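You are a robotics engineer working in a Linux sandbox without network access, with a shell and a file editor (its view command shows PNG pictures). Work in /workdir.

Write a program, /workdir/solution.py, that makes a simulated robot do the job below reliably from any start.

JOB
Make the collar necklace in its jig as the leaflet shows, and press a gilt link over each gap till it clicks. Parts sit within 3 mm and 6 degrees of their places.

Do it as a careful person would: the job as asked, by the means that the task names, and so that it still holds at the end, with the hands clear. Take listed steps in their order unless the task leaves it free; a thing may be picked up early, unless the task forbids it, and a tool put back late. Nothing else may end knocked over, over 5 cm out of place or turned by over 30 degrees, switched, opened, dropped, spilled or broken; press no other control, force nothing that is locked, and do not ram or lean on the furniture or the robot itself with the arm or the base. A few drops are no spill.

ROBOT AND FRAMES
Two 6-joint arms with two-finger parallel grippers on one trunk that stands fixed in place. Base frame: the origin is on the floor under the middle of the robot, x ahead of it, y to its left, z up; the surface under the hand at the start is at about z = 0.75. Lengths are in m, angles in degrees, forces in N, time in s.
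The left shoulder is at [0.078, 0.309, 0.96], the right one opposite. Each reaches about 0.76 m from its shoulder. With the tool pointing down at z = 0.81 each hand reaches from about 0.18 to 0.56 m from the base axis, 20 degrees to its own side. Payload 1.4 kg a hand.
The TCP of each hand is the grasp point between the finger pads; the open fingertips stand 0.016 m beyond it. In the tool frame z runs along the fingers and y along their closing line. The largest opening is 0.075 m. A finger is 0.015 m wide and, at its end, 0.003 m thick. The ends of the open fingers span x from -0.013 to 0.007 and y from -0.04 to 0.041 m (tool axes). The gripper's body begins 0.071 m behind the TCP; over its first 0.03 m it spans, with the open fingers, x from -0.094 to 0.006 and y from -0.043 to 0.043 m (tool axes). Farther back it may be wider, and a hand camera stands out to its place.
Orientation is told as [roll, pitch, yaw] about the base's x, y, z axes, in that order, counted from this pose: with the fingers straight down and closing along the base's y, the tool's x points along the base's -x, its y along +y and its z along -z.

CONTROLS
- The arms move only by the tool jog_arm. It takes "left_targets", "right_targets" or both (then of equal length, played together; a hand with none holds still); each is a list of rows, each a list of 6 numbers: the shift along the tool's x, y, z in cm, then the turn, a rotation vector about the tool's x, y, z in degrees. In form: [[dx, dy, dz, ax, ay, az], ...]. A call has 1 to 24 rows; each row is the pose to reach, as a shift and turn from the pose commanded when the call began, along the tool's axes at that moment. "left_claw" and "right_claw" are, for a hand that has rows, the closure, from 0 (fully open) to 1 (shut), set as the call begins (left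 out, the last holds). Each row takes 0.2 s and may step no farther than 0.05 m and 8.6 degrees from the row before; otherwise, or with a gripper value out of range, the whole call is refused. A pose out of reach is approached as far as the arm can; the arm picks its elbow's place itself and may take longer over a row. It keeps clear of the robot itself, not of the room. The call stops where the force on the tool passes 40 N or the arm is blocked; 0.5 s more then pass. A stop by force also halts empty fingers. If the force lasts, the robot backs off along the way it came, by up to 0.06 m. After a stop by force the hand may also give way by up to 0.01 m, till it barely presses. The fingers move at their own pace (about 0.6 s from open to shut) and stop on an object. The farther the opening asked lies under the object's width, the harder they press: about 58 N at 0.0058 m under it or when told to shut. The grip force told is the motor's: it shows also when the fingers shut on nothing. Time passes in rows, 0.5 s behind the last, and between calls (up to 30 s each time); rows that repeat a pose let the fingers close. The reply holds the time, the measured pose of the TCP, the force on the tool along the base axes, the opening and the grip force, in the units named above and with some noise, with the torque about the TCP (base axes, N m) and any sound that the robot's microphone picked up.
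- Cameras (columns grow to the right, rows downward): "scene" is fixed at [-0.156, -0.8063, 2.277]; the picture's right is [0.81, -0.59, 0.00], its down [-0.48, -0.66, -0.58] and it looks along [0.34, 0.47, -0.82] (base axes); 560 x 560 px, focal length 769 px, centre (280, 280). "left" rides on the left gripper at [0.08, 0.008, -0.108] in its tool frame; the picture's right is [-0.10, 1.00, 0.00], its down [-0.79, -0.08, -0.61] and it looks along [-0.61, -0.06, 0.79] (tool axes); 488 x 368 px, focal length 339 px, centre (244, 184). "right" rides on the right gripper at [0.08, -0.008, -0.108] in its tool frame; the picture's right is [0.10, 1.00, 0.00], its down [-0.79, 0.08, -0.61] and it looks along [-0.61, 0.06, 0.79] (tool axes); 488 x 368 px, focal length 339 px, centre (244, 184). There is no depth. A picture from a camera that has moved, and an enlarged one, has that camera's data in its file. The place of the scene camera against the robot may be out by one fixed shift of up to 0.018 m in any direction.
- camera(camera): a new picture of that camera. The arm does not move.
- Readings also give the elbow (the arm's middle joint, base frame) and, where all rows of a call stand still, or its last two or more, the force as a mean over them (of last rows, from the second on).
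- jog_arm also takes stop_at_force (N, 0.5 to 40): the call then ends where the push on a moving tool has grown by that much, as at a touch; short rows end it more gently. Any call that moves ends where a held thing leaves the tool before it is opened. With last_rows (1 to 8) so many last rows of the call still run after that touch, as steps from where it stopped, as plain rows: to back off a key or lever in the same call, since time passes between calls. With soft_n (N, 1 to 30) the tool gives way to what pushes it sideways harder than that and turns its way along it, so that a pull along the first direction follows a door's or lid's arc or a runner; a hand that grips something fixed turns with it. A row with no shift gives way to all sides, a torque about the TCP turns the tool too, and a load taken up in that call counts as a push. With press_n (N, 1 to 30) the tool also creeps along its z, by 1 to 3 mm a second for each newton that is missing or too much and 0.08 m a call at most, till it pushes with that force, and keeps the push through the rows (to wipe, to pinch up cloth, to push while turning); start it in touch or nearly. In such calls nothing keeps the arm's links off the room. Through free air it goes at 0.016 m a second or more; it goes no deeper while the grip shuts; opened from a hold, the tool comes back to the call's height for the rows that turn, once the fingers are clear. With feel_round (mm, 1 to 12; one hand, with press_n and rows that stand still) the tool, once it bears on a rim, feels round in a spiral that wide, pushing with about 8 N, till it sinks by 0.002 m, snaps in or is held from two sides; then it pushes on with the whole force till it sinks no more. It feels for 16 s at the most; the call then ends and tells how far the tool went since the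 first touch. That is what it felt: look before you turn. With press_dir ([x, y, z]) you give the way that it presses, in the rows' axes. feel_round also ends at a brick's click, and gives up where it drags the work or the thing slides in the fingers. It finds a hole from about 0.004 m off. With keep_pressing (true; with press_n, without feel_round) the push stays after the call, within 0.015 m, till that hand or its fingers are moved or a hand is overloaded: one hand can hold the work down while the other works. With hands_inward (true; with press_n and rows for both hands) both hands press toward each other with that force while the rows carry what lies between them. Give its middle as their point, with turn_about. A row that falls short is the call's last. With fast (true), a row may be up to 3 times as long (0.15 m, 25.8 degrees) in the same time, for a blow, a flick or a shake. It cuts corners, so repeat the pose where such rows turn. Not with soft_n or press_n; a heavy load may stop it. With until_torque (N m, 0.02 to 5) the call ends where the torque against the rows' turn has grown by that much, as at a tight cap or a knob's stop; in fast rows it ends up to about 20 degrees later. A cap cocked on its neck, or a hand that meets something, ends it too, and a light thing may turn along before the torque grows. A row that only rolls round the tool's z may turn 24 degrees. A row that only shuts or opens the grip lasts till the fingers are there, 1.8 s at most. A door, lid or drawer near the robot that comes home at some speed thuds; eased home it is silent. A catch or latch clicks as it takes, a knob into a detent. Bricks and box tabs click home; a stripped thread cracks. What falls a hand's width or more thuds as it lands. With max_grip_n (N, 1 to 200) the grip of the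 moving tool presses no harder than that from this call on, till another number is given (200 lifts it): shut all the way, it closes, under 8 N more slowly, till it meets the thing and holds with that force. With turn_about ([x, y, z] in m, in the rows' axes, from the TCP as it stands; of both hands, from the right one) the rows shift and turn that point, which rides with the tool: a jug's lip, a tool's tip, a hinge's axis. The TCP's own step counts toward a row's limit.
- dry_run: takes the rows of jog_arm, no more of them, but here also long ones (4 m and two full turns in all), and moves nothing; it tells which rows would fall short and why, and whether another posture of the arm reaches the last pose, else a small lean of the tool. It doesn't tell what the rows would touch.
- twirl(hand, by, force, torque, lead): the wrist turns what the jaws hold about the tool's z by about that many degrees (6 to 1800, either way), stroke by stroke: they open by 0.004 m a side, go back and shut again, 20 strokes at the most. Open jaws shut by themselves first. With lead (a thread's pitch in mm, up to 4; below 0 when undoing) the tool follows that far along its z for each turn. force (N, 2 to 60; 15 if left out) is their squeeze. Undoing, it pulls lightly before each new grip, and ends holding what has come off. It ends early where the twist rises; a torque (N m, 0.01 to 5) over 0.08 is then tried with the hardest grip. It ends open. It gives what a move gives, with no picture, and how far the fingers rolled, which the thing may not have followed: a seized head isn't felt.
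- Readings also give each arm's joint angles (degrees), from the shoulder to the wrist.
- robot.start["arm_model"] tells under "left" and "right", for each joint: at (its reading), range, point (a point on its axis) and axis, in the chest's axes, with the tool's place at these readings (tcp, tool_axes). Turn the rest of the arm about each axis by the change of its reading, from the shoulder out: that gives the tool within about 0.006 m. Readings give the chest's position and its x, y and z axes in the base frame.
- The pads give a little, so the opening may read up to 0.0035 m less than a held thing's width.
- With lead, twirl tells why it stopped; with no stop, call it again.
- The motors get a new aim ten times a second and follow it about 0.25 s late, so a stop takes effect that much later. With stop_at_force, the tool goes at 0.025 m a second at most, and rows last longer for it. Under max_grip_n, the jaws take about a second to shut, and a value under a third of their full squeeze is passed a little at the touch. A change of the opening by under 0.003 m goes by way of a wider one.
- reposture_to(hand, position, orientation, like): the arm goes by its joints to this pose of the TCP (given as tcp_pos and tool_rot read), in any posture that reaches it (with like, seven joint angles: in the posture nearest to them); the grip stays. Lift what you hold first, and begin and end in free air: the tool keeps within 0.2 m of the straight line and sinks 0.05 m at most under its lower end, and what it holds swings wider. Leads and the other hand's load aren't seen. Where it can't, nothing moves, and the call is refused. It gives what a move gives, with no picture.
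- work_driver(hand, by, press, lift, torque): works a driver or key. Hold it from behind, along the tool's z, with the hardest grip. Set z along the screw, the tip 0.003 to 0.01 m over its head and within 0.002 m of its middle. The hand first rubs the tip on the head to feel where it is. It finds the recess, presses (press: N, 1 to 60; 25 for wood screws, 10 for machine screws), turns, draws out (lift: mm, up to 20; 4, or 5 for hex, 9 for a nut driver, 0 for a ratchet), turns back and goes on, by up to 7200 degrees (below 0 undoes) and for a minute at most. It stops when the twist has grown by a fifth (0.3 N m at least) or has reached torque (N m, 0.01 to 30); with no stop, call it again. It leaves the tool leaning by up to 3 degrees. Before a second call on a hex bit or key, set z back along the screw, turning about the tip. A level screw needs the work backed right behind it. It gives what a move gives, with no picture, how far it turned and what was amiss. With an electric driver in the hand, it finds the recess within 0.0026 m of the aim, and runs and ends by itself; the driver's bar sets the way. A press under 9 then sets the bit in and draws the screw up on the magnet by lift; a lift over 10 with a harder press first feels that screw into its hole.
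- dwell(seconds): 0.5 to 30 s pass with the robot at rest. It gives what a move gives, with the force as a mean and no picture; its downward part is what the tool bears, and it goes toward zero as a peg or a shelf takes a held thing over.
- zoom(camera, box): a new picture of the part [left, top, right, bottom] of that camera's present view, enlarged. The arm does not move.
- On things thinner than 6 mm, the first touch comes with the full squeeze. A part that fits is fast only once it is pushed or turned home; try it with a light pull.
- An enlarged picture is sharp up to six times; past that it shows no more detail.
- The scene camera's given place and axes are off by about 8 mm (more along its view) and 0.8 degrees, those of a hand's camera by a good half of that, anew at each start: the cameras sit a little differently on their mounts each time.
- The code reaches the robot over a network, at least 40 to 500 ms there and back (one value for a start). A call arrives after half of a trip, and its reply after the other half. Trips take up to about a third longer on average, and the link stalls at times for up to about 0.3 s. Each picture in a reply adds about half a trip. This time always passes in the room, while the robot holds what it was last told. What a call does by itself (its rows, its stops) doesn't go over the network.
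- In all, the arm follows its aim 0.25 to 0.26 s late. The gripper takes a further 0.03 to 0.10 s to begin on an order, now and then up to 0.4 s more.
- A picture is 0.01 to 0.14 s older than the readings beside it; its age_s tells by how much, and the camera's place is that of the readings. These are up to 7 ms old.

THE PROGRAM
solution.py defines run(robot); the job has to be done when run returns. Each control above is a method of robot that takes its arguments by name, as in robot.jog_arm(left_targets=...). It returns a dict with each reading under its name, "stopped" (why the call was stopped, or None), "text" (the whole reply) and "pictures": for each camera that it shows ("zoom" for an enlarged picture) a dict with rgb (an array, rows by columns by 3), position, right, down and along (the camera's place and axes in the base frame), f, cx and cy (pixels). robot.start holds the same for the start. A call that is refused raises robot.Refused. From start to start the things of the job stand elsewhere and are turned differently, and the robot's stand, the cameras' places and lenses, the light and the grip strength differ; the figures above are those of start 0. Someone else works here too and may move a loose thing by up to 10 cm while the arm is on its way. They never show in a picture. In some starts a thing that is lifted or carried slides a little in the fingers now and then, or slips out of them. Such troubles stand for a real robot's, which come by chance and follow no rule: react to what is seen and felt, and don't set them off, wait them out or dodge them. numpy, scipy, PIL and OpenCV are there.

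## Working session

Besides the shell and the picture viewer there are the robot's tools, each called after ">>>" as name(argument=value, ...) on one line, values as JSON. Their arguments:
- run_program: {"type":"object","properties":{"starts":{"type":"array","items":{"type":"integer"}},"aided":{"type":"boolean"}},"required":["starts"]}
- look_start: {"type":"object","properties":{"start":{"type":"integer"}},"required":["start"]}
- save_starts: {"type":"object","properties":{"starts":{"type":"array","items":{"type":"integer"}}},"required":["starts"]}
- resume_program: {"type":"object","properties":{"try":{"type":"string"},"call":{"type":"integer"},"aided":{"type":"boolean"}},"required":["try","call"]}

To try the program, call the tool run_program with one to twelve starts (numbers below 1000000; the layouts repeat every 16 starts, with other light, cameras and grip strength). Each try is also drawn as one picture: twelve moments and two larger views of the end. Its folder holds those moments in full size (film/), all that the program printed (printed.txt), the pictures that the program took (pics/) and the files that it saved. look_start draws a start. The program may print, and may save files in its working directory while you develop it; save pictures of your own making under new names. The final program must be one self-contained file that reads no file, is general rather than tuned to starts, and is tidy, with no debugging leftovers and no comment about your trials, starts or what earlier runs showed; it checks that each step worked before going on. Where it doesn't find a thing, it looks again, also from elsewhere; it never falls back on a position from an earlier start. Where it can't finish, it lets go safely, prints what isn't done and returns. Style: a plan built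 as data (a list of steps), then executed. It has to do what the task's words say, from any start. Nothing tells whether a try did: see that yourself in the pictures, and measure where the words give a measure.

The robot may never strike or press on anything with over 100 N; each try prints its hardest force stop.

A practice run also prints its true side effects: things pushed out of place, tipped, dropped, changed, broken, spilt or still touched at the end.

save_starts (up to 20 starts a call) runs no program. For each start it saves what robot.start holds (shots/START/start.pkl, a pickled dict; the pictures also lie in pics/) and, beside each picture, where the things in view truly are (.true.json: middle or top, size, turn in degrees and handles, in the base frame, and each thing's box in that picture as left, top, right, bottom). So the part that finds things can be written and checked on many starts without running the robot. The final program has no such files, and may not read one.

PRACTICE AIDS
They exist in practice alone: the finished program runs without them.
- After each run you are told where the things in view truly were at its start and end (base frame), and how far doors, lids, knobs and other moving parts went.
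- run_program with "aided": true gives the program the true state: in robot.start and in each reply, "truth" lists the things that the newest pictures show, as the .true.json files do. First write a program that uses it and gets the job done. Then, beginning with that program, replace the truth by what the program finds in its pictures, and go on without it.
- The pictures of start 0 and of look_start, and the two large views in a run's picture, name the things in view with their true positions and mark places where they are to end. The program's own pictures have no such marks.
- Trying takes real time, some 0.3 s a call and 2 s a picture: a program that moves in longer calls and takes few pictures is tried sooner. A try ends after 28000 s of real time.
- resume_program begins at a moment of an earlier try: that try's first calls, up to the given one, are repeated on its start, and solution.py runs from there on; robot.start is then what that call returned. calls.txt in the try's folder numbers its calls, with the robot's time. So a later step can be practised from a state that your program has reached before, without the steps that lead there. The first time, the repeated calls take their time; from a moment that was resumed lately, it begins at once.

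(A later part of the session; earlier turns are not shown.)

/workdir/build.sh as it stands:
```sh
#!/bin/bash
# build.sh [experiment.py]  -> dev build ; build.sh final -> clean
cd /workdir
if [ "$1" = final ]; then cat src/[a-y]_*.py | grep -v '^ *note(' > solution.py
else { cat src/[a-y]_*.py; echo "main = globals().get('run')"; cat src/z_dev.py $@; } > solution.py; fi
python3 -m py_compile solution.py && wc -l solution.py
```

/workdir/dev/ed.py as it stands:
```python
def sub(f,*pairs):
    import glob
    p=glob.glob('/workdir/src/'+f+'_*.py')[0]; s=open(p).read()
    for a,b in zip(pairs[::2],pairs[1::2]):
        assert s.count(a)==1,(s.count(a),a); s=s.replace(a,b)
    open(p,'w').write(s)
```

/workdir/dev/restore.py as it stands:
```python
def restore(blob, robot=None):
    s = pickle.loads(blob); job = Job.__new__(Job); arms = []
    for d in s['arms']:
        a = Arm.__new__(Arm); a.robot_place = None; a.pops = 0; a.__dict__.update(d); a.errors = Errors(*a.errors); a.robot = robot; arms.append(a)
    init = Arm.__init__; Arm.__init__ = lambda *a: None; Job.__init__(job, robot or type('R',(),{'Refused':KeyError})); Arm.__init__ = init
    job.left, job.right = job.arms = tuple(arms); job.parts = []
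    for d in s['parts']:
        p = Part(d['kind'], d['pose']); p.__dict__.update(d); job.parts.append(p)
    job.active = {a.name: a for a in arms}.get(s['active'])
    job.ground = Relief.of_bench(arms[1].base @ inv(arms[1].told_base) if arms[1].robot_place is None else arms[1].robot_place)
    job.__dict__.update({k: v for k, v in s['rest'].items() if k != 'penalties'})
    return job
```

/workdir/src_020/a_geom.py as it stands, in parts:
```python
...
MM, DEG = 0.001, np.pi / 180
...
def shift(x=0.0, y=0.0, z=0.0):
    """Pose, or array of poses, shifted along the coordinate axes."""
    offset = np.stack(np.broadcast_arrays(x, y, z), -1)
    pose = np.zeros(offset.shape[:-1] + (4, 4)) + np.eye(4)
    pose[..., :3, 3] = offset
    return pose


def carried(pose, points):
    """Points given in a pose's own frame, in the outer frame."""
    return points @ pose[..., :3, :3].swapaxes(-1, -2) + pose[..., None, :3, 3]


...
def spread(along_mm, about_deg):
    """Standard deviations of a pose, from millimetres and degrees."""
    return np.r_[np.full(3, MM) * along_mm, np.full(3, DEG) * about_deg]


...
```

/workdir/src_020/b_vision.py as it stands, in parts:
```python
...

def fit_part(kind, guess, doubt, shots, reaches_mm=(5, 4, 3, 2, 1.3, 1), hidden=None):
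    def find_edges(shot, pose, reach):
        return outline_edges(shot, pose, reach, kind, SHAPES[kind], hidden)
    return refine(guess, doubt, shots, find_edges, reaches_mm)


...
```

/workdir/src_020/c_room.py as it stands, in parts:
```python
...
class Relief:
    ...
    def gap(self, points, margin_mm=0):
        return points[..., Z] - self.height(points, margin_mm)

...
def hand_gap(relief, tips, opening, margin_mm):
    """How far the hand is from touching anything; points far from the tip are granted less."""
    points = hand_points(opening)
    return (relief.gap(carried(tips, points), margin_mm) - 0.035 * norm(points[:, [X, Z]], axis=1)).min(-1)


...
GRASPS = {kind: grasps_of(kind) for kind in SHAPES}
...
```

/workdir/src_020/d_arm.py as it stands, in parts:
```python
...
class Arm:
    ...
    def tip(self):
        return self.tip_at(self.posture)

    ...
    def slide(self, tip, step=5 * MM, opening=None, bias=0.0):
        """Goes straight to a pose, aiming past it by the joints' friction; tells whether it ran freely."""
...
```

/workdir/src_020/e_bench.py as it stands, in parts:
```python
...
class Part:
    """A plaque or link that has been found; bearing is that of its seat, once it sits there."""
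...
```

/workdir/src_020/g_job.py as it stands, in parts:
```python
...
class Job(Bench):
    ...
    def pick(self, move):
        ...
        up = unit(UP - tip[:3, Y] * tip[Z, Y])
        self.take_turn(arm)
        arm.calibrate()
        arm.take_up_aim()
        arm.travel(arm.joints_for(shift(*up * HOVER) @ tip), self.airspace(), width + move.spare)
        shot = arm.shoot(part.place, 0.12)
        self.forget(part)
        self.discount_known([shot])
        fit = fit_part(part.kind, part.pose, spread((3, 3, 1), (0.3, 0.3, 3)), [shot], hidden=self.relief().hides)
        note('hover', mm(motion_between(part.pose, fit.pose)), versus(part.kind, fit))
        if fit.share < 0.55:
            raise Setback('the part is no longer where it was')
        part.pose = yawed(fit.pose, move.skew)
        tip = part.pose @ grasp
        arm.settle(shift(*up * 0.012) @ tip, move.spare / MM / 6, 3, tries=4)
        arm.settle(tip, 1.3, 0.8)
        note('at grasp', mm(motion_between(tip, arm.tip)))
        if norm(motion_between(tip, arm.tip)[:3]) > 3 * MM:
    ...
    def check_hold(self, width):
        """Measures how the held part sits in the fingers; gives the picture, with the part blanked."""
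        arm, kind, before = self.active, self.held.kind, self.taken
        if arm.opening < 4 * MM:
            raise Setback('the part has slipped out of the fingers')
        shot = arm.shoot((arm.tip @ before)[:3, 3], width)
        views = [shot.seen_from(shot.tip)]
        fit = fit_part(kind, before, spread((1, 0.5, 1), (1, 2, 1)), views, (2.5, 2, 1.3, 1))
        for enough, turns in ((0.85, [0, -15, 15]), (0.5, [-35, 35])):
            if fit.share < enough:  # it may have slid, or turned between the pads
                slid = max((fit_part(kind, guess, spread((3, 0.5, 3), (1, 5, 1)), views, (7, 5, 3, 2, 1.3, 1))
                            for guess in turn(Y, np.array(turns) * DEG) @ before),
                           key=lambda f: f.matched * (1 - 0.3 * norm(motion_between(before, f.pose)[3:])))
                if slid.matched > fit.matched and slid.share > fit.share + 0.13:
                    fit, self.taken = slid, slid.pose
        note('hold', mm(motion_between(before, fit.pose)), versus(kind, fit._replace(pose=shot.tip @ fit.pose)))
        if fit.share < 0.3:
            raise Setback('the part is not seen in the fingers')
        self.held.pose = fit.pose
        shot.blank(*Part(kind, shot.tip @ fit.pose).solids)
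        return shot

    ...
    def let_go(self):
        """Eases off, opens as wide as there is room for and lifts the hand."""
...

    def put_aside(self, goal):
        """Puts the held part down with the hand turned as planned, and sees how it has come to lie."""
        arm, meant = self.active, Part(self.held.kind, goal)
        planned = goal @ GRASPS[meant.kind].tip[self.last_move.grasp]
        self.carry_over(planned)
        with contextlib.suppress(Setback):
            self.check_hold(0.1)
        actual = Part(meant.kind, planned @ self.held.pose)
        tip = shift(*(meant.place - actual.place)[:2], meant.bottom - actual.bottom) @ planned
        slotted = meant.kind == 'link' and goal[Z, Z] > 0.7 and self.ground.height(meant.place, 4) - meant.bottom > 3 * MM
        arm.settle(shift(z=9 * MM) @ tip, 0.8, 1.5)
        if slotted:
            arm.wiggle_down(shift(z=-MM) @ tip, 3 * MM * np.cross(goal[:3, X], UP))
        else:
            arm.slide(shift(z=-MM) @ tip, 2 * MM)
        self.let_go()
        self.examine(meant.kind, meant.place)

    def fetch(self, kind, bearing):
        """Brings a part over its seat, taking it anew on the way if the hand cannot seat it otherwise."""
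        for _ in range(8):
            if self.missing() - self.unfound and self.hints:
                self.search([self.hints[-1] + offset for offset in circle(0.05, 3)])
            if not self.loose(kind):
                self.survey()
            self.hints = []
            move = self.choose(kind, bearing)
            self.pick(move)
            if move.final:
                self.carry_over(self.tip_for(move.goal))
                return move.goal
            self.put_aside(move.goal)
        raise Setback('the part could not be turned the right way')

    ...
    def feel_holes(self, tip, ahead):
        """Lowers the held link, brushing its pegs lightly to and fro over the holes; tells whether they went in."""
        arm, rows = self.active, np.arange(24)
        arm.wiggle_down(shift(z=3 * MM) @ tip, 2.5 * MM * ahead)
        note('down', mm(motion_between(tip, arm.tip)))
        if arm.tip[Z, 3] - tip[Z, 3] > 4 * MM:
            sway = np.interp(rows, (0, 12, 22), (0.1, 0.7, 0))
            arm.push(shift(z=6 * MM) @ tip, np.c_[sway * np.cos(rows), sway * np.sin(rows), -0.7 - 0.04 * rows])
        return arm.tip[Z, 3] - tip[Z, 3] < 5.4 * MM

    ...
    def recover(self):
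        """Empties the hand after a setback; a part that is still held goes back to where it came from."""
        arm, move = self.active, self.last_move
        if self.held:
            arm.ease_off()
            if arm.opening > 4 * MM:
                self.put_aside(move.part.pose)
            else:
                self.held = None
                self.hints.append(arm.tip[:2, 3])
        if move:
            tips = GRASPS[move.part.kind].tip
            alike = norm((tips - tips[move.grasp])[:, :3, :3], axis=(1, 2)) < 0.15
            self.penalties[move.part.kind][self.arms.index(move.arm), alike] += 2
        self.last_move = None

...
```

```bash
cd /workdir/dev && cat lib.py && cat cr.py sh.py ed.py n.sh
```

```text
import glob,pickle,sys,time
exec(''.join(open(f).read() for f in sorted(glob.glob('/workdir/src/[a-y]_*.py'))))
from view import load,pics,mont
np.set_printoptions(linewidth=200,suppress=True,precision=2)
def toolpose(e,h):
    T=shift(*e[h+'_tcp_pos']); T[:3,:3]=Rotation.from_euler('xyz',e[h+'_tool_rot'],degrees=True).as_matrix()@np.diag([-1,1,-1]); return T@TIP_FROM_TCP
def campose(p):
    T=shift(*p['position']); T[:3,:3]=Rotation.from_matrix(np.array([p['right'],p['down'],p['along']]).T).as_matrix(); return T
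def dots(im,u,col,k=1):
    for p in u: cv2.circle(im,(int(round((p[0]+.5)*k*4-2)),int(round((p[1]+.5)*k*4-2))),3,col,-1,cv2.LINE_AA,2)
def img(shot): return np.ascontiguousarray(shot.rgb.clip(0,255).astype(np.uint8))
def mm(v): return np.r_[v[:3]/MM,v[3:]/DEG]
def getshot(L,i):
    p,tip,mount,op,bal,n=L['shots'][i]; p=dict(p); p['rgb']=cv2.imdecode(p['rgb'],1); s=Shot(p,None,tip,mount,op,bal); s.index=i; s.ncall=n; return s
def overlay(s,kind,pose,im=None,col=(0,255,255)):
    im=img(s) if im is None else im
    dots(im,s.project(outline_probes(s,SHAPES[kind],pose)[0]) if kind else s.project(carried(pose,RIMS.mean(1))),col); return im
def crop(im,c,r):
    c=np.clip(c,0,[im.shape[1],im.shape[0]]).astype(int); return cv2.copyMakeBorder(im,r,r,r,r,0)[c[1]:c[1]+2*r,c[0]:c[0]+2*r]
def note(*a): pass
def versus(*a): return ''
JS={0:(.461,0),1:(.461,-.05),2:(.361,-.1),3:(.511,0),4:(.461,-.1),5:(.511,0),6:(.411,0),7:(.511,-.05),8:(.461,.05),9:(.361,-.05),10:(.411,0),11:(.511,.05),12:(.461,.05),13:(.461,0),14:(.511,-.05),15:(.461,0)}
def scatter(panels,cols=3,w=360,h=260):
    ims=[];lab=[]
    C=[(220,0,0),(0,150,0),(0,0,230),(200,130,0),(150,0,180),(0,160,170),(90,90,90),(255,100,160)]
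    for title,sets in panels:
        A=np.vstack(sets); lo,hi=np.percentile(A,.2,0),np.percentile(A,99.8,0); im=np.full((h,w,3),255,np.uint8)
        f=lambda p:((p-lo)/(hi-lo+1e-9)*[w-20,-(h-20)]+[10,h-10])
        o=f(np.zeros(2)).astype(int); cv2.line(im,(0,o[1]),(w,o[1]),(170,170,170)); cv2.line(im,(o[0],0),(o[0],h),(170,170,170))
        for s,c in zip(sets,C*9):
            for p in f(s).astype(int): cv2.circle(im,tuple(map(int,p)),1,c,-1)
        cv2.rectangle(im,(0,0),(w-1,h-1),(0,0,0)); cv2.putText(im,f'{title} x {lo[0]:.2f}..{hi[0]:.2f} y {lo[1]:.2f}..{hi[1]:.2f}',(5,h-4),0,.42,(0,0,0),1,cv2.LINE_AA); ims.append(im); lab.append('')
    mont(ims,'a',cols,lab,1)
exec(open('/workdir/dev/restore.py').read())
from lib import *
# cr.py cols size_px radius_mm RUN:i,j  -> crops round the last part fit in each shot (negative: no overlay)
ims=[];lab=[]; S=int(sys.argv[2]); rad=float(sys.argv[3])*MM
for a in sys.argv[4:]:
    run,idx=a.split(':'); L=load(run.replace('_','_start')+'/')
    for i in eval('['+idx+']'):
        s=getshot(L,abs(i)); F=[f for f in L['fits'] if abs(i) in f['shots'] and f['kind']]
        f=max(F,key=lambda f:f['matched']-.5*f['n']); s.pose=f['cams'][f['shots'].index(abs(i))]
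        c=s.project(f['pose'][:3,3]); r=rad*s.scale(f['pose'][:3,3]); k=S/2/r
        im=cv2.warpAffine(img(s),np.array([[k,0,S/2-k*c[0]],[0,k,S/2-k*c[1]]]),(S,S),flags=cv2.INTER_CUBIC)
        if i>0: dots(im,(s.project(outline_probes(s,SHAPES[f['kind']],f['pose'])[0])-c)*k+S/2,(0,255,255))
        ims.append(im); lab.append(f'{run}:{abs(i)}')
mont(ims,'a',int(sys.argv[1]),lab,1)
from lib import *
# sh.py cols scale RUN:i,j,k ...   (negative index: no overlay)
ims=[];lab=[]
for a in sys.argv[3:]:
    run,idx=a.split(':'); L=load(run.replace('_','_start')+'/')
    for i in eval('['+idx+']'):
        s=getshot(L,abs(i)); im=img(s); F=[f for f in L['fits'] if i in f['shots']]
        R=[f for f in F if f['who']=='fitted']
        if R: F=[f for f in F if f['who']!='fitted']+[max(R,key=lambda f:f['matched']-.5*f['n'])]
        for f in F:
            s.pose=f['cams'][f['shots'].index(i)]; overlay(s,f['kind'],f['pose'],im,(0,255,255) if f['kind'] else (255,0,255))
        ims.append(im); lab.append(f'{run}:{abs(i)}')
mont(ims,'a',int(sys.argv[1]),lab,float(sys.argv[2]))
def sub(f,*pairs):
    import glob
    p=glob.glob('/workdir/src/'+f+'_*.py')[0]; s=open(p).read()
    for a,b in zip(pairs[::2],pairs[1::2]):
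        assert s.count(a)==1,(s.count(a),a); s=s.replace(a,b)
    open(p,'w').write(s)
#!/bin/bash
# n.sh 017_3 from to [regex]
awk -F'[[/]' -v a=$2 -v b=$3 '$2>=a && $2<=b' /workdir/runs/${1/_/_start}/notes.txt | grep -E "${4:-.}" | cut -c1-${W:-170}
```

```bash
cd /workdir/dev && python3 cr.py 3 360 35 020_20:164,-164,170; grep -n "35\.\|-237\." ../runs/020_start20/notes.txt | grep examine | cut -c1-170
```

```text
25:[141/63] examine link [ 26. -386. 768.] share 0.96/136 at [ 35.6 -400.2 754.8] tilt 180 err [0.6 1.8 0.8] yaw -0.3 truetilt 180
28:[153/69] examine link [ 34. -234. 768.] share 0.94/129 at [ 35.3 -236.9 771.4] tilt 0 err [-137.7 -26.9 9.4] yaw 44.6 truetilt 0
131:[390/120] examine blue [-135. 110. 763.] share 0.92/309 at [-136.3 111.7 763. ] tilt 0 err [-1.3 1.7 0. ] yaw 0.5 truetilt 0
166:[476/135] examine yellow [-135. 110. 763.] share 1.00/309 at [-136.5 110.9 763.9] tilt 0 err [-2.5 0.9 0.9] yaw 0.2 truetilt 0
256:[618/170] examine link [ 36. -236. 768.] share 0.94/115 at [ 36.8 -237.7 771.2] tilt 0 err [-136.2 -27.7 9.2] yaw 45.3 truetilt 0
288:[680/181] examine link [-135. -110. 764.] share 0.91/146 at [-133.3 -112. 764.9] tilt 90 err [-0.3 -1.5 0.9] yaw 1.0 truetilt 90
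314:[739/194] examine link [-135. -110. 764.] share 0.93/146 at [-133. -110.9 764.8] tilt 90 err [-0.1 -1.4 0.8] yaw 0.3 truetilt 90
```

View /workdir/pics/a.png

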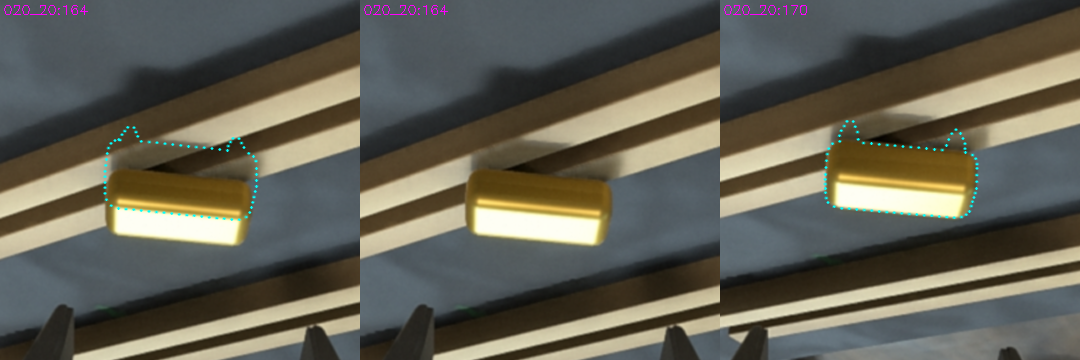

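```bash
cd /workdir/dev && cat > e60.py <<'EOF'
from ed import sub
sub('b','''def fit_part(kind, guess, doubt, shots, reaches_mm=(5, 4, 3, 2, 1.3, 1), hidden=None):''',
'''NEAR, AROUND, FAR = (2.5, 2, 1.3, 1), (5, 4, 3, 2, 1.3, 1), (7, 5, 3, 2, 1.3, 1)  # how far edges are sought, in turn


def fit_part(kind, guess, doubt, shots, reaches_mm=AROUND, hidden=None):''')
sub('g','''        fit = fit_part(part.kind, part.pose, spread((3, 3, 1), (0.3, 0.3, 3)), [shot], hidden=self.relief().hides)
''','''        doubt, hidden = spread((3, 3, 1), (0.3, 0.3, 3)), self.relief().hides
        fit = max((fit_part(part.kind, part.pose, doubt, [shot], reaches, hidden) for reaches in (NEAR, AROUND)),
                  key=lambda f: f.share)
''',
'''views, (2.5, 2, 1.3, 1))''','''views, NEAR)''',
'''views, (7, 5, 3, 2, 1.3, 1))''','''views, FAR)''',
'''< 5.4 * MM''','''< 5.8 * MM''',
'''    def fetch(self, kind, bearing):''','''    def put_down_here(self):
        """Lowers the held part on to whatever is under it."""
        arm, relief = self.active, self.relief()
        under_part = relief.gap(carried(arm.tip, np.vstack(self.held.solids))).min()
        arm.slide(shift(z=-min(under_part, hand_gap(relief, arm.tip, arm.opening, 1))) @ arm.tip)
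        self.let_go()

    def fetch(self, kind, bearing):''',
'''            if arm.opening > 4 * MM:
                self.put_aside(move.part.pose)
            else:
                self.held = None
                self.hints.append(arm.tip[:2, 3])
''','''            if arm.opening < 4 * MM:
                self.held = None
                self.hints.append(arm.tip[:2, 3])
            elif move:
                self.put_aside(move._replace(goal=move.part.pose))
            else:
                self.put_down_here()
''',
'''        arm, move = self.active, self.last_move
        if self.held:''','''        arm, move, self.last_move = self.active, self.last_move, None
        if move:
            tips = GRASPS[move.part.kind].tip
            alike = norm((tips - tips[move.grasp])[:, :3, :3], axis=(1, 2)) < 0.15
            self.penalties[move.part.kind][self.arms.index(move.arm), alike] += 2
        if self.held:''',
'''                self.put_down_here()
        if move:
            tips = GRASPS[move.part.kind].tip
            alike = norm((tips - tips[move.grasp])[:, :3, :3], axis=(1, 2)) < 0.15
            self.penalties[move.part.kind][self.arms.index(move.arm), alike] += 2
        self.last_move = None
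''','''                self.put_down_here()
''',
'''    def put_aside(self, goal):
        """Puts the held part down with the hand turned as planned, and sees how it has come to lie."""
        arm, meant = self.active, Part(self.held.kind, goal)
        planned = goal @ GRASPS[meant.kind].tip[self.last_move.grasp]''','''    def put_aside(self, move):
        """Puts the held part down with the hand turned as planned, and sees how it has come to lie."""
        arm, goal, meant = self.active, move.goal, Part(self.held.kind, move.goal)
        planned = goal @ GRASPS[meant.kind].tip[move.grasp]''',
'''            self.put_aside(move.goal)''','''            self.put_aside(move)''')
EOF
python3 e60.py && cd .. && ./build.sh && sed -n '/def recover/,/def carry_out/p' src/g_job.py
```

```text
1852 solution.py
    def recover(self):
        """Empties the hand after a setback; a part that is still held goes back to where it came from."""
        arm, move, self.last_move = self.active, self.last_move, None
        if move:
            tips = GRASPS[move.part.kind].tip
            alike = norm((tips - tips[move.grasp])[:, :3, :3], axis=(1, 2)) < 0.15
            self.penalties[move.part.kind][self.arms.index(move.arm), alike] += 2
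        if self.held:
            arm.ease_off()
            if arm.opening < 4 * MM:
                self.held = None
                self.hints.append(arm.tip[:2, 3])
            elif move:
                self.put_aside(move._replace(goal=move.part.pose))
            else:
                self.put_down_here()

    def carry_out(self, step):
```

>>> run_program(starts=[32,33,34,35,38,39,42,43], aided=true)

```text
start 32: the program ran to its end; ended at 1421 s after 782 calls; force stops 0; side effects: none; picture: runs/021_start32/film.png
truly, at the start (base frame, m): centre plaque middle [0.335, -0.347, 0.763], turned -108.0 degrees; painted plaque middle [0.397, 0.357, 0.763], turned -82.0 degrees; painted plaque middle [0.566, 0.23, 0.763], turned -95.0 degrees; painted plaque middle [0.296, 0.336, 0.763], turned -46.0 degrees; painted plaque middle [0.471, 0.211, 0.763], turned -101.0 degrees; painted plaque middle [0.411, 0.19, 0.763], turned 90.0 degrees; painted plaque middle [0.498, 0.335, 0.763], turned 36.0 degrees; painted plaque middle [0.327, 0.197, 0.763], turned -94.0 degrees; painted plaque middle [0.59, 0.368, 0.763], turned 97.0 degrees; gilt link middle [0.571, -0.235, 0.767], turned -19.0 degrees; gilt link middle [0.627, -0.252, 0.758], turned -97.0 degrees; gilt link middle [0.626, -0.283, 0.758], turned -156.0 degrees; gilt link middle [0.461, -0.227, 0.766], turned -61.0 degrees; gilt link middle [0.305, -0.165, 0.766], turned -122.0 degrees; gilt link middle [0.48, -0.299, 0.768], turned -173.0 degrees; gilt link middle [0.335, -0.233, 0.766], turned 169.0 degrees
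truly, at the end (base frame, m): centre plaque middle [0.37, 0.002, 0.775], turned 89.0 degrees; painted plaque middle [0.401, 0.052, 0.775], turned 51.0 degrees; painted plaque middle [0.447, -0.077, 0.775], turned 170.0 degrees; painted plaque middle [0.5, -0.068, 0.775], turned -151.0 degrees; painted plaque middle [0.535, 0.027, 0.775], turned -71.0 degrees; painted plaque middle [0.535, -0.026, 0.775], turned -110.0 degrees; painted plaque middle [0.501, 0.069, 0.775], turned -31.0 degrees; painted plaque middle [0.448, 0.079, 0.775], turned 10.0 degrees; painted plaque middle [0.4, -0.049, 0.775], turned 130.0 degrees; gilt link middle [0.423, -0.065, 0.783], turned -10.0 degrees; gilt link middle [0.519, -0.048, 0.783], turned -109.0 degrees; gilt link middle [0.389, -0.024, 0.783], turned 130.0 degrees; gilt link middle [0.475, 0.076, 0.783], turned 9.0 degrees; gilt link middle [0.39, 0.027, 0.783], turned -92.0 degrees; gilt link middle [0.536, 0.0, 0.783], turned 109.0 degrees; gilt link middle [0.423, 0.067, 0.783], turned -129.0 degrees
join link -120: the part is no longer where it was
join link -160: the part has slid too far in the fingers
Done: nine plaques lie in their pockets and nine links have clicked.

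start 33: the program ran to its end; ended at 2062 s after 901 calls; force stops 0; side effects: none; picture: runs/021_start33/film.png
truly, at the start (base frame, m): centre plaque middle [0.318, -0.339, 0.763], turned -166.0 degrees; painted plaque middle [0.417, 0.316, 0.763], turned -105.0 degrees; painted plaque middle [0.567, 0.312, 0.763], turned -22.0 degrees; painted plaque middle [0.294, 0.162, 0.763], turned 38.0 degrees; painted plaque middle [0.507, 0.136, 0.763], turned 102.0 degrees; painted plaque middle [0.305, 0.273, 0.763], turned -160.0 degrees; painted plaque middle [0.405, 0.124, 0.763], turned -42.0 degrees; painted plaque middle [0.29, 0.085, 0.763], turned -82.0 degrees; painted plaque middle [0.521, 0.221, 0.763], turned 125.0 degrees; gilt link middle [0.582, -0.282, 0.766], turned 8.0 degrees; gilt link middle [0.568, -0.406, 0.766], turned 20.0 degrees; gilt link middle [0.516, -0.281, 0.764], turned -155.0 degrees; gilt link middle [0.45, -0.333, 0.766], turned 126.0 degrees; gilt link middle [0.295, -0.259, 0.766], turned -37.0 degrees; gilt link middle [0.52, -0.429, 0.761], turned 56.0 degrees; gilt link middle [0.4, -0.267, 0.764], turned 99.0 degrees
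truly, at the end (base frame, m): centre plaque middle [0.371, -0.049, 0.775], turned 90.0 degrees; painted plaque middle [0.402, 0.002, 0.775], turned 49.0 degrees; painted plaque middle [0.448, -0.127, 0.775], turned 170.0 degrees; painted plaque middle [0.501, -0.118, 0.775], turned -151.0 degrees; painted plaque middle [0.536, -0.077, 0.775], turned -109.0 degrees; painted plaque middle [0.537, -0.023, 0.775], turned -71.0 degrees; painted plaque middle [0.502, 0.019, 0.775], turned -31.0 degrees; painted plaque middle [0.449, 0.029, 0.775], turned 10.0 degrees; painted plaque middle [0.401, -0.099, 0.775], turned 130.0 degrees; gilt link middle [0.538, -0.05, 0.783], turned 109.0 degrees; gilt link middle [0.521, -0.001, 0.783], turned 149.0 degrees; gilt link middle [0.52, -0.099, 0.783], turned -111.0 degrees; gilt link middle [0.476, 0.026, 0.783], turned -170.0 degrees; gilt link middle [0.425, 0.017, 0.783], turned 50.0 degrees; gilt link middle [0.424, -0.115, 0.783], turned 169.0 degrees; gilt link middle [0.475, -0.124, 0.783], turned 29.0 degrees
Done: nine plaques lie in their pockets and nine links have clicked.

start 34: the program ran to its end; ended at 1638 s after 774 calls; force stops 0; side effects: none; picture: runs/021_start34/film.png
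truly, at the start (base frame, m): centre plaque middle [0.258, -0.36, 0.763], turned 1.0 degrees; painted plaque middle [0.238, 0.262, 0.763], turned -155.0 degrees; painted plaque middle [0.447, 0.09, 0.763], turned 90.0 degrees; painted plaque middle [0.281, 0.178, 0.763], turned 157.0 degrees; painted plaque middle [0.392, 0.177, 0.763], turned -138.0 degrees; painted plaque middle [0.311, 0.09, 0.763], turned 90.0 degrees; painted plaque middle [0.394, 0.279, 0.762], turned -35.0 degrees; painted plaque middle [0.487, 0.247, 0.763], turned -112.0 degrees; gilt link middle [0.515, -0.355, 0.758], turned -46.0 degrees; gilt link middle [0.46, -0.459, 0.766], turned -75.0 degrees; gilt link middle [0.412, -0.367, 0.766], turned -90.0 degrees; gilt link middle [0.313, -0.499, 0.758], turned 124.0 degrees; gilt link middle [0.392, -0.454, 0.766], turned -162.0 degrees; gilt link middle [0.272, -0.273, 0.766], turned 10.0 degrees; gilt link middle [0.352, -0.284, 0.766], turned -110.0 degrees; necklace jig middle [0.361, -0.1, 0.765], turned -90.0 degrees
truly, at the end (base frame, m): centre plaque middle [0.27, -0.098, 0.775], turned 90.0 degrees; painted plaque middle [0.3, -0.149, 0.775], turned 130.0 degrees; painted plaque middle [0.348, -0.021, 0.775], turned 10.0 degrees; painted plaque middle [0.4, -0.168, 0.775], turned -150.0 degrees; painted plaque middle [0.435, -0.127, 0.775], turned -111.0 degrees; painted plaque middle [0.435, -0.073, 0.775], turned -71.0 degrees; painted plaque middle [0.401, -0.031, 0.775], turned -31.0 degrees; painted plaque middle [0.347, -0.176, 0.775], turned 170.0 degrees; painted plaque middle [0.301, -0.048, 0.775], turned 49.0 degrees; gilt link middle [0.419, -0.051, 0.783], turned -30.0 degrees; gilt link middle [0.323,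 -0.033, 0.783], turned 50.0 degrees; gilt link middle [0.419, -0.148, 0.783], turned -111.0 degrees; gilt link middle [0.373, -0.174, 0.783], turned -151.0 degrees; gilt link middle [0.375, -0.024, 0.783], turned 10.0 degrees; gilt link middle [0.289, -0.072, 0.783], turned 89.0 degrees; gilt link middle [0.175, -0.356, 0.758], turned -89.0 degrees
join link -160: no such part was found within reach
join link -160: the right camera cannot be brought to look there
join link -160: the right camera cannot be brought to look there
join link -160: the right camera cannot be brought to look there
join link -160: the right camera cannot be brought to look there
join link -160: the right camera cannot be brought to look there
join link -160: the right camera cannot be brought to look there
join link -160: the right camera cannot be brought to look there
Not done: join link -160; secure

start 35: the program ran to its end; ended at 1655 s after 801 calls; force stops 0; side effects: none; picture: runs/021_start35/film.png
truly, at the start (base frame, m): centre plaque middle [0.466, -0.39, 0.76], turned 156.0 degrees; painted plaque middle [0.383, 0.381, 0.761], turned -73.0 degrees; painted plaque middle [0.612, 0.203, 0.763], turned -90.0 degrees; painted plaque middle [0.405, 0.282, 0.763], turned 42.0 degrees; painted plaque middle [0.331, 0.214, 0.762], turned -87.0 degrees; painted plaque middle [0.417, 0.192, 0.763], turned 21.0 degrees; painted plaque middle [0.535, 0.21, 0.763], turned 152.0 degrees; painted plaque middle [0.476, 0.3, 0.763], turned -104.0 degrees; painted plaque middle [0.588, 0.292, 0.763], turned 94.0 degrees; gilt link middle [0.601, -0.18, 0.768], turned -70.0 degrees; gilt link middle [0.693, -0.214, 0.758], turned 50.0 degrees; gilt link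 middle [0.692, -0.338, 0.758], turned -160.0 degrees; gilt link middle [0.491, -0.246, 0.768], turned 54.0 degrees; gilt link middle [0.519, -0.18, 0.766], turned 58.0 degrees; gilt link middle [0.431, -0.163, 0.766], turned -13.0 degrees; gilt link middle [0.391, -0.317, 0.766], turned 34.0 degrees
truly, at the end (base frame, m): centre plaque middle [0.421, 0.001, 0.775], turned 90.0 degrees; painted plaque middle [0.451, 0.051, 0.775], turned 51.0 degrees; painted plaque middle [0.498, -0.077, 0.775], turned 170.0 degrees; painted plaque middle [0.551, 0.069, 0.775], turned -30.0 degrees; painted plaque middle [0.586, -0.027, 0.775], turned -110.0 degrees; painted plaque middle [0.586, 0.027, 0.775], turned -70.0 degrees; painted plaque middle [0.551, -0.068, 0.775], turned -150.0 degrees; painted plaque middle [0.498, 0.078, 0.775], turned 11.0 degrees; painted plaque middle [0.451, -0.05, 0.775], turned 129.0 degrees; gilt link middle [0.57, 0.049, 0.783], turned -30.0 degrees; gilt link middle [0.525, -0.074, 0.783], turned -149.0 degrees; gilt link middle [0.57, -0.048, 0.783], turned -111.0 degrees; gilt link middle [0.588, 0.0, 0.783], turned 110.0 degrees; gilt link middle [0.474, -0.065, 0.783], turned -10.0 degrees; gilt link middle [0.44, 0.026, 0.783], turned -90.0 degrees; gilt link middle [0.525, 0.075, 0.783], turned -170.0 degrees
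lay green -100: the part is no longer where it was
Done: nine plaques lie in their pockets and nine links have clicked.

start 38: the program ran to its end; ended at 1502 s after 707 calls; force stops 0; side effects: none; picture: runs/021_start38/film.png
truly, at the start (base frame, m): centre plaque middle [0.258, -0.284, 0.763], turned 147.0 degrees; painted plaque middle [0.351, 0.352, 0.763], turned 75.0 degrees; painted plaque middle [0.534, 0.283, 0.763], turned -96.0 degrees; painted plaque middle [0.448, 0.383, 0.76], turned 161.0 degrees; painted plaque middle [0.429, 0.19, 0.763], turned 90.0 degrees; painted plaque middle [0.446, 0.305, 0.763], turned -66.0 degrees; painted plaque middle [0.367, 0.274, 0.763], turned -30.0 degrees; painted plaque middle [0.264, 0.377, 0.761], turned 173.0 degrees; painted plaque middle [0.531, 0.361, 0.763], turned 96.0 degrees; gilt link middle [0.501, -0.18, 0.768], turned -70.0 degrees; gilt link middle [0.495, -0.293, 0.768], turned 75.0 degrees; gilt link middle [0.581, -0.299, 0.758], turned -31.0 degrees; gilt link middle [0.307, -0.209, 0.766], turned 143.0 degrees; gilt link middle [0.427, -0.34, 0.766], turned -107.0 degrees; gilt link middle [0.388, -0.357, 0.766], turned 91.0 degrees; gilt link middle [0.333, -0.35, 0.766], turned -114.0 degrees
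truly, at the end (base frame, m): centre plaque middle [0.321, 0.0, 0.775], turned 89.0 degrees; painted plaque middle [0.352, 0.051, 0.775], turned 50.0 degrees; painted plaque middle [0.399, 0.078, 0.775], turned 10.0 degrees; painted plaque middle [0.452, -0.069, 0.775], turned -150.0 degrees; painted plaque middle [0.486, -0.027, 0.775], turned -110.0 degrees; painted plaque middle [0.486, 0.027, 0.775], turned -70.0 degrees; painted plaque middle [0.452, 0.068, 0.775], turned -31.0 degrees; painted plaque middle [0.398, -0.078, 0.775], turned 170.0 degrees; painted plaque middle [0.352, -0.05, 0.775], turned 130.0 degrees; gilt link middle [0.341, 0.026, 0.783], turned -91.0 degrees; gilt link middle [0.488, 0.0, 0.783], turned 110.0 degrees; gilt link middle [0.341, -0.025, 0.783], turned 130.0 degrees; gilt link middle [0.47, -0.049, 0.783], turned 71.0 degrees; gilt link middle [0.374, -0.065, 0.783], turned -10.0 degrees; gilt link middle [0.425, 0.075, 0.783], turned -171.0 degrees; gilt link middle [0.47, 0.049, 0.783], turned -30.0 degrees
Done: nine plaques lie in their pockets and nine links have clicked.

start 39: the program ran to its end; ended at 2466 s after 1084 calls; force stops 0; side effects: none; picture: runs/021_start39/film.png
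truly, at the start (base frame, m): centre plaque middle [0.356, -0.286, 0.763], turned -98.0 degrees; painted plaque middle [0.441, 0.221, 0.763], turned -9.0 degrees; painted plaque middle [0.597, 0.14, 0.763], turned 90.0 degrees; painted plaque middle [0.362, 0.306, 0.763], turned -105.0 degrees; painted plaque middle [0.488, 0.135, 0.763], turned -38.0 degrees; painted plaque middle [0.436, 0.336, 0.761], turned 32.0 degrees; painted plaque middle [0.52, 0.324, 0.762], turned 175.0 degrees; painted plaque middle [0.393, 0.14, 0.763], turned 90.0 degrees; painted plaque middle [0.573, 0.271, 0.763], turned 1.0 degrees; gilt link middle [0.699, -0.396, 0.761], turned 139.0 degrees; gilt link middle [0.611, -0.208, 0.768], turned -123.0 degrees; gilt link middle [0.676, -0.286, 0.756], turned -74.0 degrees; gilt link middle [0.348, -0.192, 0.766], turned -22.0 degrees; gilt link middle [0.438, -0.301, 0.766], turned 45.0 degrees; gilt link middle [0.509, -0.434, 0.758], turned 164.0 degrees; gilt link middle [0.387, -0.398, 0.766], turned -134.0 degrees
truly, at the end (base frame, m): centre plaque middle [0.421, -0.05, 0.775], turned 90.0 degrees; painted plaque middle [0.451, 0.001, 0.775], turned 50.0 degrees; painted plaque middle [0.498, -0.128, 0.775], turned 170.0 degrees; painted plaque middle [0.551, -0.119, 0.775], turned -150.0 degrees; painted plaque middle [0.585, -0.023, 0.775], turned -70.0 degrees; painted plaque middle [0.585, -0.077, 0.775], turned -111.0 degrees; painted plaque middle [0.551, 0.019, 0.775], turned -30.0 degrees; painted plaque middle [0.498, 0.028, 0.775], turned 10.0 degrees; painted plaque middle [0.451, -0.101, 0.775], turned 130.0 degrees; gilt link middle [0.525, -0.125, 0.783], turned 30.0 degrees; gilt link middle [0.587,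 -0.05, 0.783], turned -70.0 degrees; gilt link middle [0.473, -0.116, 0.783], turned -9.0 degrees; gilt link middle [0.44, -0.024, 0.783], turned -90.0 degrees; gilt link middle [0.569, -0.099, 0.783], turned -110.0 degrees; gilt link middle [0.569, -0.001, 0.783], turned 150.0 degrees; gilt link middle [0.473, 0.016, 0.783], turned 50.0 degrees
join link 0: the part has slid too far in the fingers
Done: nine plaques lie in their pockets and nine links have clicked.

start 42: the program ran to its end; ended at 1761 s after 883 calls; force stops 0; side effects: none; picture: runs/021_start42/film.png
truly, at the start (base frame, m): centre plaque middle [0.267, -0.244, 0.763], turned 115.0 degrees; painted plaque middle [0.366, 0.381, 0.761], turned 100.0 degrees; painted plaque middle [0.497, 0.228, 0.763], turned -154.0 degrees; painted plaque middle [0.277, 0.377, 0.762], turned 82.0 degrees; painted plaque middle [0.258, 0.294, 0.763], turned 146.0 degrees; painted plaque middle [0.402, 0.306, 0.763], turned 3.0 degrees; painted plaque middle [0.241, 0.206, 0.763], turned 84.0 degrees; painted plaque middle [0.241, 0.11, 0.763], turned -2.0 degrees; painted plaque middle [0.5, 0.328, 0.763], turned 159.0 degrees; gilt link middle [0.563, -0.318, 0.758], turned 99.0 degrees; gilt link middle [0.577, -0.218, 0.758], turned -25.0 degrees; gilt link middle [0.484, -0.396, 0.758], turned 139.0 degrees; gilt link middle [0.404, -0.217, 0.766], turned 68.0 degrees; gilt link middle [0.27, -0.154, 0.766], turned -158.0 degrees; gilt link middle [0.26, -0.082, 0.766], turned 82.0 degrees; gilt link middle [0.381, -0.18, 0.768], turned -70.0 degrees
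truly, at the end (base frame, m): centre plaque middle [0.322, 0.001, 0.775], turned 89.0 degrees; painted plaque middle [0.352, -0.05, 0.775], turned 130.0 degrees; painted plaque middle [0.399, -0.077, 0.775], turned 170.0 degrees; painted plaque middle [0.452, 0.069, 0.775], turned -30.0 degrees; painted plaque middle [0.486, -0.027, 0.775], turned -110.0 degrees; painted plaque middle [0.486, 0.028, 0.775], turned -70.0 degrees; painted plaque middle [0.452, -0.068, 0.775], turned -150.0 degrees; painted plaque middle [0.399, 0.078, 0.775], turned 10.0 degrees; painted plaque middle [0.352, 0.051, 0.775], turned 50.0 degrees; gilt link middle [0.374, 0.066, 0.783], turned -129.0 degrees; gilt link middle [0.47, -0.048, 0.783], turned -111.0 degrees; gilt link middle [0.341, 0.026, 0.783], turned 89.0 degrees; gilt link middle [0.374, -0.065, 0.783], turned -11.0 degrees; gilt link middle [0.47, 0.049, 0.783], turned 151.0 degrees; gilt link middle [0.426, -0.074, 0.783], turned 30.0 degrees; gilt link middle [0.341, -0.025, 0.783], turned -50.0 degrees
join link 0: the part does not sit in its place
join link -160: the part is no longer where it was
Done: nine plaques lie in their pockets and nine links have clicked.

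start 43: the program ran to its end; ended at 1831 s after 868 calls; force stops 0; side effects: none; picture: runs/021_start43/film.png
truly, at the start (base frame, m): centre plaque middle [0.347, -0.136, 0.763], turned 164.0 degrees; painted plaque middle [0.389, 0.417, 0.763], turned 82.0 degrees; painted plaque middle [0.597, 0.24, 0.763], turned 90.0 degrees; painted plaque middle [0.337, 0.127, 0.763], turned -54.0 degrees; painted plaque middle [0.385, 0.318, 0.763], turned 70.0 degrees; painted plaque middle [0.566, 0.414, 0.763], turned 26.0 degrees; painted plaque middle [0.49, 0.334, 0.763], turned 33.0 degrees; painted plaque middle [0.339, 0.218, 0.763], turned 67.0 degrees; painted plaque middle [0.597, 0.34, 0.763], turned 90.0 degrees; gilt link middle [0.623, -0.223, 0.767], turned 14.0 degrees; gilt link middle [0.589, -0.295, 0.764], turned -46.0 degrees; gilt link middle [0.669, -0.182, 0.758], turned -3.0 degrees; gilt link middle [0.498, -0.304, 0.766], turned 80.0 degrees; gilt link middle [0.322, 0.045, 0.758], turned 111.0 degrees; gilt link middle [0.57, -0.351, 0.758], turned -131.0 degrees; gilt link middle [0.52, -0.106, 0.766], turned -91.0 degrees
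truly, at the end (base frame, m): centre plaque middle [0.422, 0.052, 0.775], turned 90.0 degrees; painted plaque middle [0.452, 0.102, 0.775], turned 50.0 degrees; painted plaque middle [0.499, -0.026, 0.775], turned 170.0 degrees; painted plaque middle [0.552, -0.017, 0.775], turned -151.0 degrees; painted plaque middle [0.587, 0.024, 0.775], turned -110.0 degrees; painted plaque middle [0.587, 0.079, 0.775], turned -70.0 degrees; painted plaque middle [0.552, 0.12, 0.775], turned -30.0 degrees; painted plaque middle [0.499, 0.129, 0.775], turned 10.0 degrees; painted plaque middle [0.452, 0.001, 0.775], turned 129.0 degrees; gilt link middle [0.571, 0.003, 0.783], turned 70.0 degrees; gilt link middle [0.526, -0.023, 0.783], turned 30.0 degrees; gilt link middle [0.571, 0.1, 0.783], turned 150.0 degrees; gilt link middle [0.475, 0.117, 0.783], turned 48.0 degrees; gilt link middle [0.441, 0.078, 0.783], turned 90.0 degrees; gilt link middle [0.475, -0.014, 0.783], turned 170.0 degrees; gilt link middle [0.526, 0.126, 0.783], turned -169.0 degrees
Done: nine plaques lie in their pockets and nine links have clicked.
```

```bash
cd /workdir/runs && ls | tail -8 && grep -n -E "examine link|spots link|SETBACK|place|gone" 021_start34/notes.txt | cut -c1-200; tail -30 021_start34/notes.txt | cut -c1-200
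```

```text
021_start32
021_start33
021_start34
021_start35
021_start38
021_start39
021_start42
021_start43
4:[74/28] place [-360.2 99.3 0. 0. 0. 0.1]
20:[131/53] spots link [[42, -117, -323], [37, -87, -171], [33, 50, -267], [32, -181, -253], [29, 30, -353], [29, -7, -177], [28, -43, -393], [21, 100, -357], [14, 150, -243]]
21:[135/55] examine link [ -88. -172. 768.] share 0.96/132 at [ -90.1 -172.5 769.6] tilt 0 err [-1.1 0.5 -0.4] yaw 0.3 truetilt 0
22:[139/57] examine link [ -8. -178. 768.] share 0.96/129 at [ -8.7 -184.5 762.3] tilt 180 err [ 80.3 -11.5 0.3] yaw 60.6 truetilt 0
23:[143/59] examine link [ 50. -268. 768.] share 0.97/128 at [ 51.2 -266.4 769.8] tilt 0 err [ 0.2 0.6 -0.2] yaw -0.2 truetilt 0
24:[147/61] examine link [ 30. -354. 768.] share 0.97/131 at [ 31.7 -354.1 769.9] tilt 0 err [ 0.7 -0.1 -0.1] yaw 0.9 truetilt 0
25:[151/63] examine link [ 100. -358. 768.] share 0.87/126 at [ 100.1 -359.4 770.6] tilt 0 err [ 1.1 -0.4 0.6] yaw -2.0 truetilt 0
26:[155/65] examine link [ 150. -244. 768.] share 0.89/130 at [ 156. -255.6 760.4] tilt 0 err [ 2. -0.6 -1.6] yaw 0.7 truetilt 0
27:[159/67] examine link [ -44. -394. 768.] share 0.92/134 at [ -47.9 -399. 755.3] tilt 180 err [ 0.1 -0. 1.3] yaw -0.6 truetilt 180
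28:[163/69] examine link [-118. -324. 768.] share 0.99/124 at [-120.6 -323.4 770.8] tilt 0 err [-0.6 0.6 0.8] yaw 0.5 truetilt 0
29:[168/71] examine link [-182. -254. 768.] share 0.96/127 at [-187.2 -256.1 761.4] tilt 0 err [-1.2 -0.1 -0.6] yaw -0.6 truetilt 0
283:[627/166] examine link [-135. -210. 765.] share 0.88/148 at [-135.5 -206.2 762.8] tilt 90 err [ 0.4 0.8 -1.2] yaw 0.7 truetilt 90
290:[650/171] examine link [ 93. -305. 775.] share 0.95/121 at [ 92.3 -306.1 771.8] tilt 0 err [ 1.3 -0.1 -0.2] yaw 0.1 truetilt 0
310:[694/179] examine link [ 0. 185. 762.] share 0.79/148 at [ -1. 186.3 763.3] tilt 90 err [-11.5 112.2 -19.7] yaw -71.4 truetilt 0
317:[715/184] examine link [ -33. -245. 775.] share 0.88/152 at [ -29.3 -244.7 773.6] tilt 90 err [160.7 11.3 15.6] yaw -1.5 truetilt 0
324:[734/189] examine link [-135. -210. 764.] share 0.85/149 at [-135.9 -209.9 764.4] tilt 90 err [50.1 42.1 6.4] yaw 88.5 truetilt 0
331:[754/194] examine link [ 92. -305. 775.] share 0.87/120 at [ 91.4 -305.9 771.6] tilt 0 err [ 79.4 -231.9 -15.4] yaw 81.1 truetilt 0
344:[772/197] SETBACK join link -160 no such part was found within reach 
345:[772/197] SETBACK join link -160 the right camera cannot be brought to look there 
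346:[772/197] SETBACK join link -160 the right camera cannot be brought to look there 
347:[772/197] SETBACK join link -160 the right camera cannot be brought to look there 
348:[772/197] SETBACK join link -160 the right camera cannot be brought to look there 
349:[772/197] SETBACK join link -160 the right camera cannot be brought to look there 
350:[772/197] SETBACK join link -160 the right camera cannot be brought to look there 
351:[772/197] SETBACK join link -160 the right camera cannot be brought to look there 
[723/186] hold [-0.1 -0. -0.7 0. 2.5 -0.1] share 0.95/51 at [ -31.4 -244.6 806.5] tilt 87 err [158.6 11.3 48.3] yaw -0.3 truetilt 0
[725/187] hold [-0.5 -0.1 -0.5 0. 2.5 0. ] share 0.91/51 at [-135.5 -210.6 797.5] tilt 88 err [50.5 41.4 39.3] yaw -90.0 truetilt 0
[734/189] examine link [-135. -210. 764.] share 0.85/149 at [-135.9 -209.9 764.4] tilt 90 err [50.1 42.1 6.4] yaw 88.5 truetilt 0
[734/189] MOVE link -120 from [-136. -210. 764.] up -0.00 cost 7.4 right g120 w29+14 p30>-50 via [ 92. -305. 775.] up 0.98
[737/190] hover [-0.4 -0.7 0.4 -0.1 0. 1.6] share 0.88/75 at [-136.2 -210.6 764.8] tilt 90 err [49.8 41.4 6.8] yaw -89.9 truetilt 0
[739/190] at grasp [-1. -0.7 -0.1 0. 0.3 -0.2]
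[740/190] gripped 28.1 [-1.2 -0.9 -0. -0.2 0.2 -0.1]
[742/191] hold [-0.9 0.1 1.3 -0.7 11. 0.9] share 0.93/54 at [-136.9 -210.4 795.8] tilt 101 err [49.1 41.7 38.5] yaw 85.6 truetilt 0
[745/192] hold [ 0.1 -0.1 0.1 -0.1 -0.3 0.2] share 0.94/53 at [ 93.7 -303.6 810.2] tilt 20 err [ 80.3 -229.6 23.4] yaw 79.6 truetilt 0
[754/194] examine link [ 92. -305. 775.] share 0.87/120 at [ 91.4 -305.9 771.6] tilt 0 err [ 79.4 -231.9 -15.4] yaw 81.1 truetilt 0
[754/194] MOVE link -120 from [ 91. -306. 772.] up 1.00 cost 0.3 right g521 w29+14 p-20>-20 final
[757/195] hover [-0.2 0.5 0.2 0. 0. -0.3] share 0.98/58 at [ 91.2 -305.4 771.8] tilt 0 err [ 79.2 -231.4 -15.2] yaw 80.7 truetilt 0
[760/195] at grasp [ 0.3 -0.2 -0.6 0.1 -0.2 -0.2]
[761/195] gripped 28.1 [ 0.1 -0.3 -0.7 0.1 -0.1 -0.3]
[763/196] hold [ 0.6 -0. -0.4 -0.1 -0.5 0.3] share 0.98/51 at [ 88.8 -305. 803.7] tilt 0 err [ 76.8 -231. 16.7] yaw 80.8 truetilt 0
[766/197] hold [ 0.4 -0. -0.1 -0.1 -0.8 0.3] share 0.99/51 at [-39.2 -66. 816.2] tilt 0 err [-51.2 8. 29.2] yaw -39.1 truetilt 0
[766/197] jig [-0.9 0.2 0.4 0.2 0. -0.3] 572 661
[767/197] over [ 0.6 0.1 -0.5 -0. 0.1 0.1]
[768/197] down [ 0.2 0.5 2.7 -0. -0.2 -0.2]
[769/197] REPLY None ['heard: snap'] [-3.7, -2.3, 16.9]
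[769/197] pressed [ 0.8 0.9 -4.5 0.2 -0.3 -0.2]
[772/197] STEP join link -160 cpu 225
[772/197] SETBACK join link -160 no such part was found within reach 
[772/197] SETBACK join link -160 the right camera cannot be brought to look there 
[772/197] SETBACK join link -160 the right camera cannot be brought to look there 
[772/197] SETBACK join link -160 the right camera cannot be brought to look there 
[772/197] SETBACK join link -160 the right camera cannot be brought to look there 
[772/197] SETBACK join link -160 the right camera cannot be brought to look there 
[772/197] SETBACK join link -160 the right camera cannot be brought to look there 
[772/197] SETBACK join link -160 the right camera cannot be brought to look there 
```

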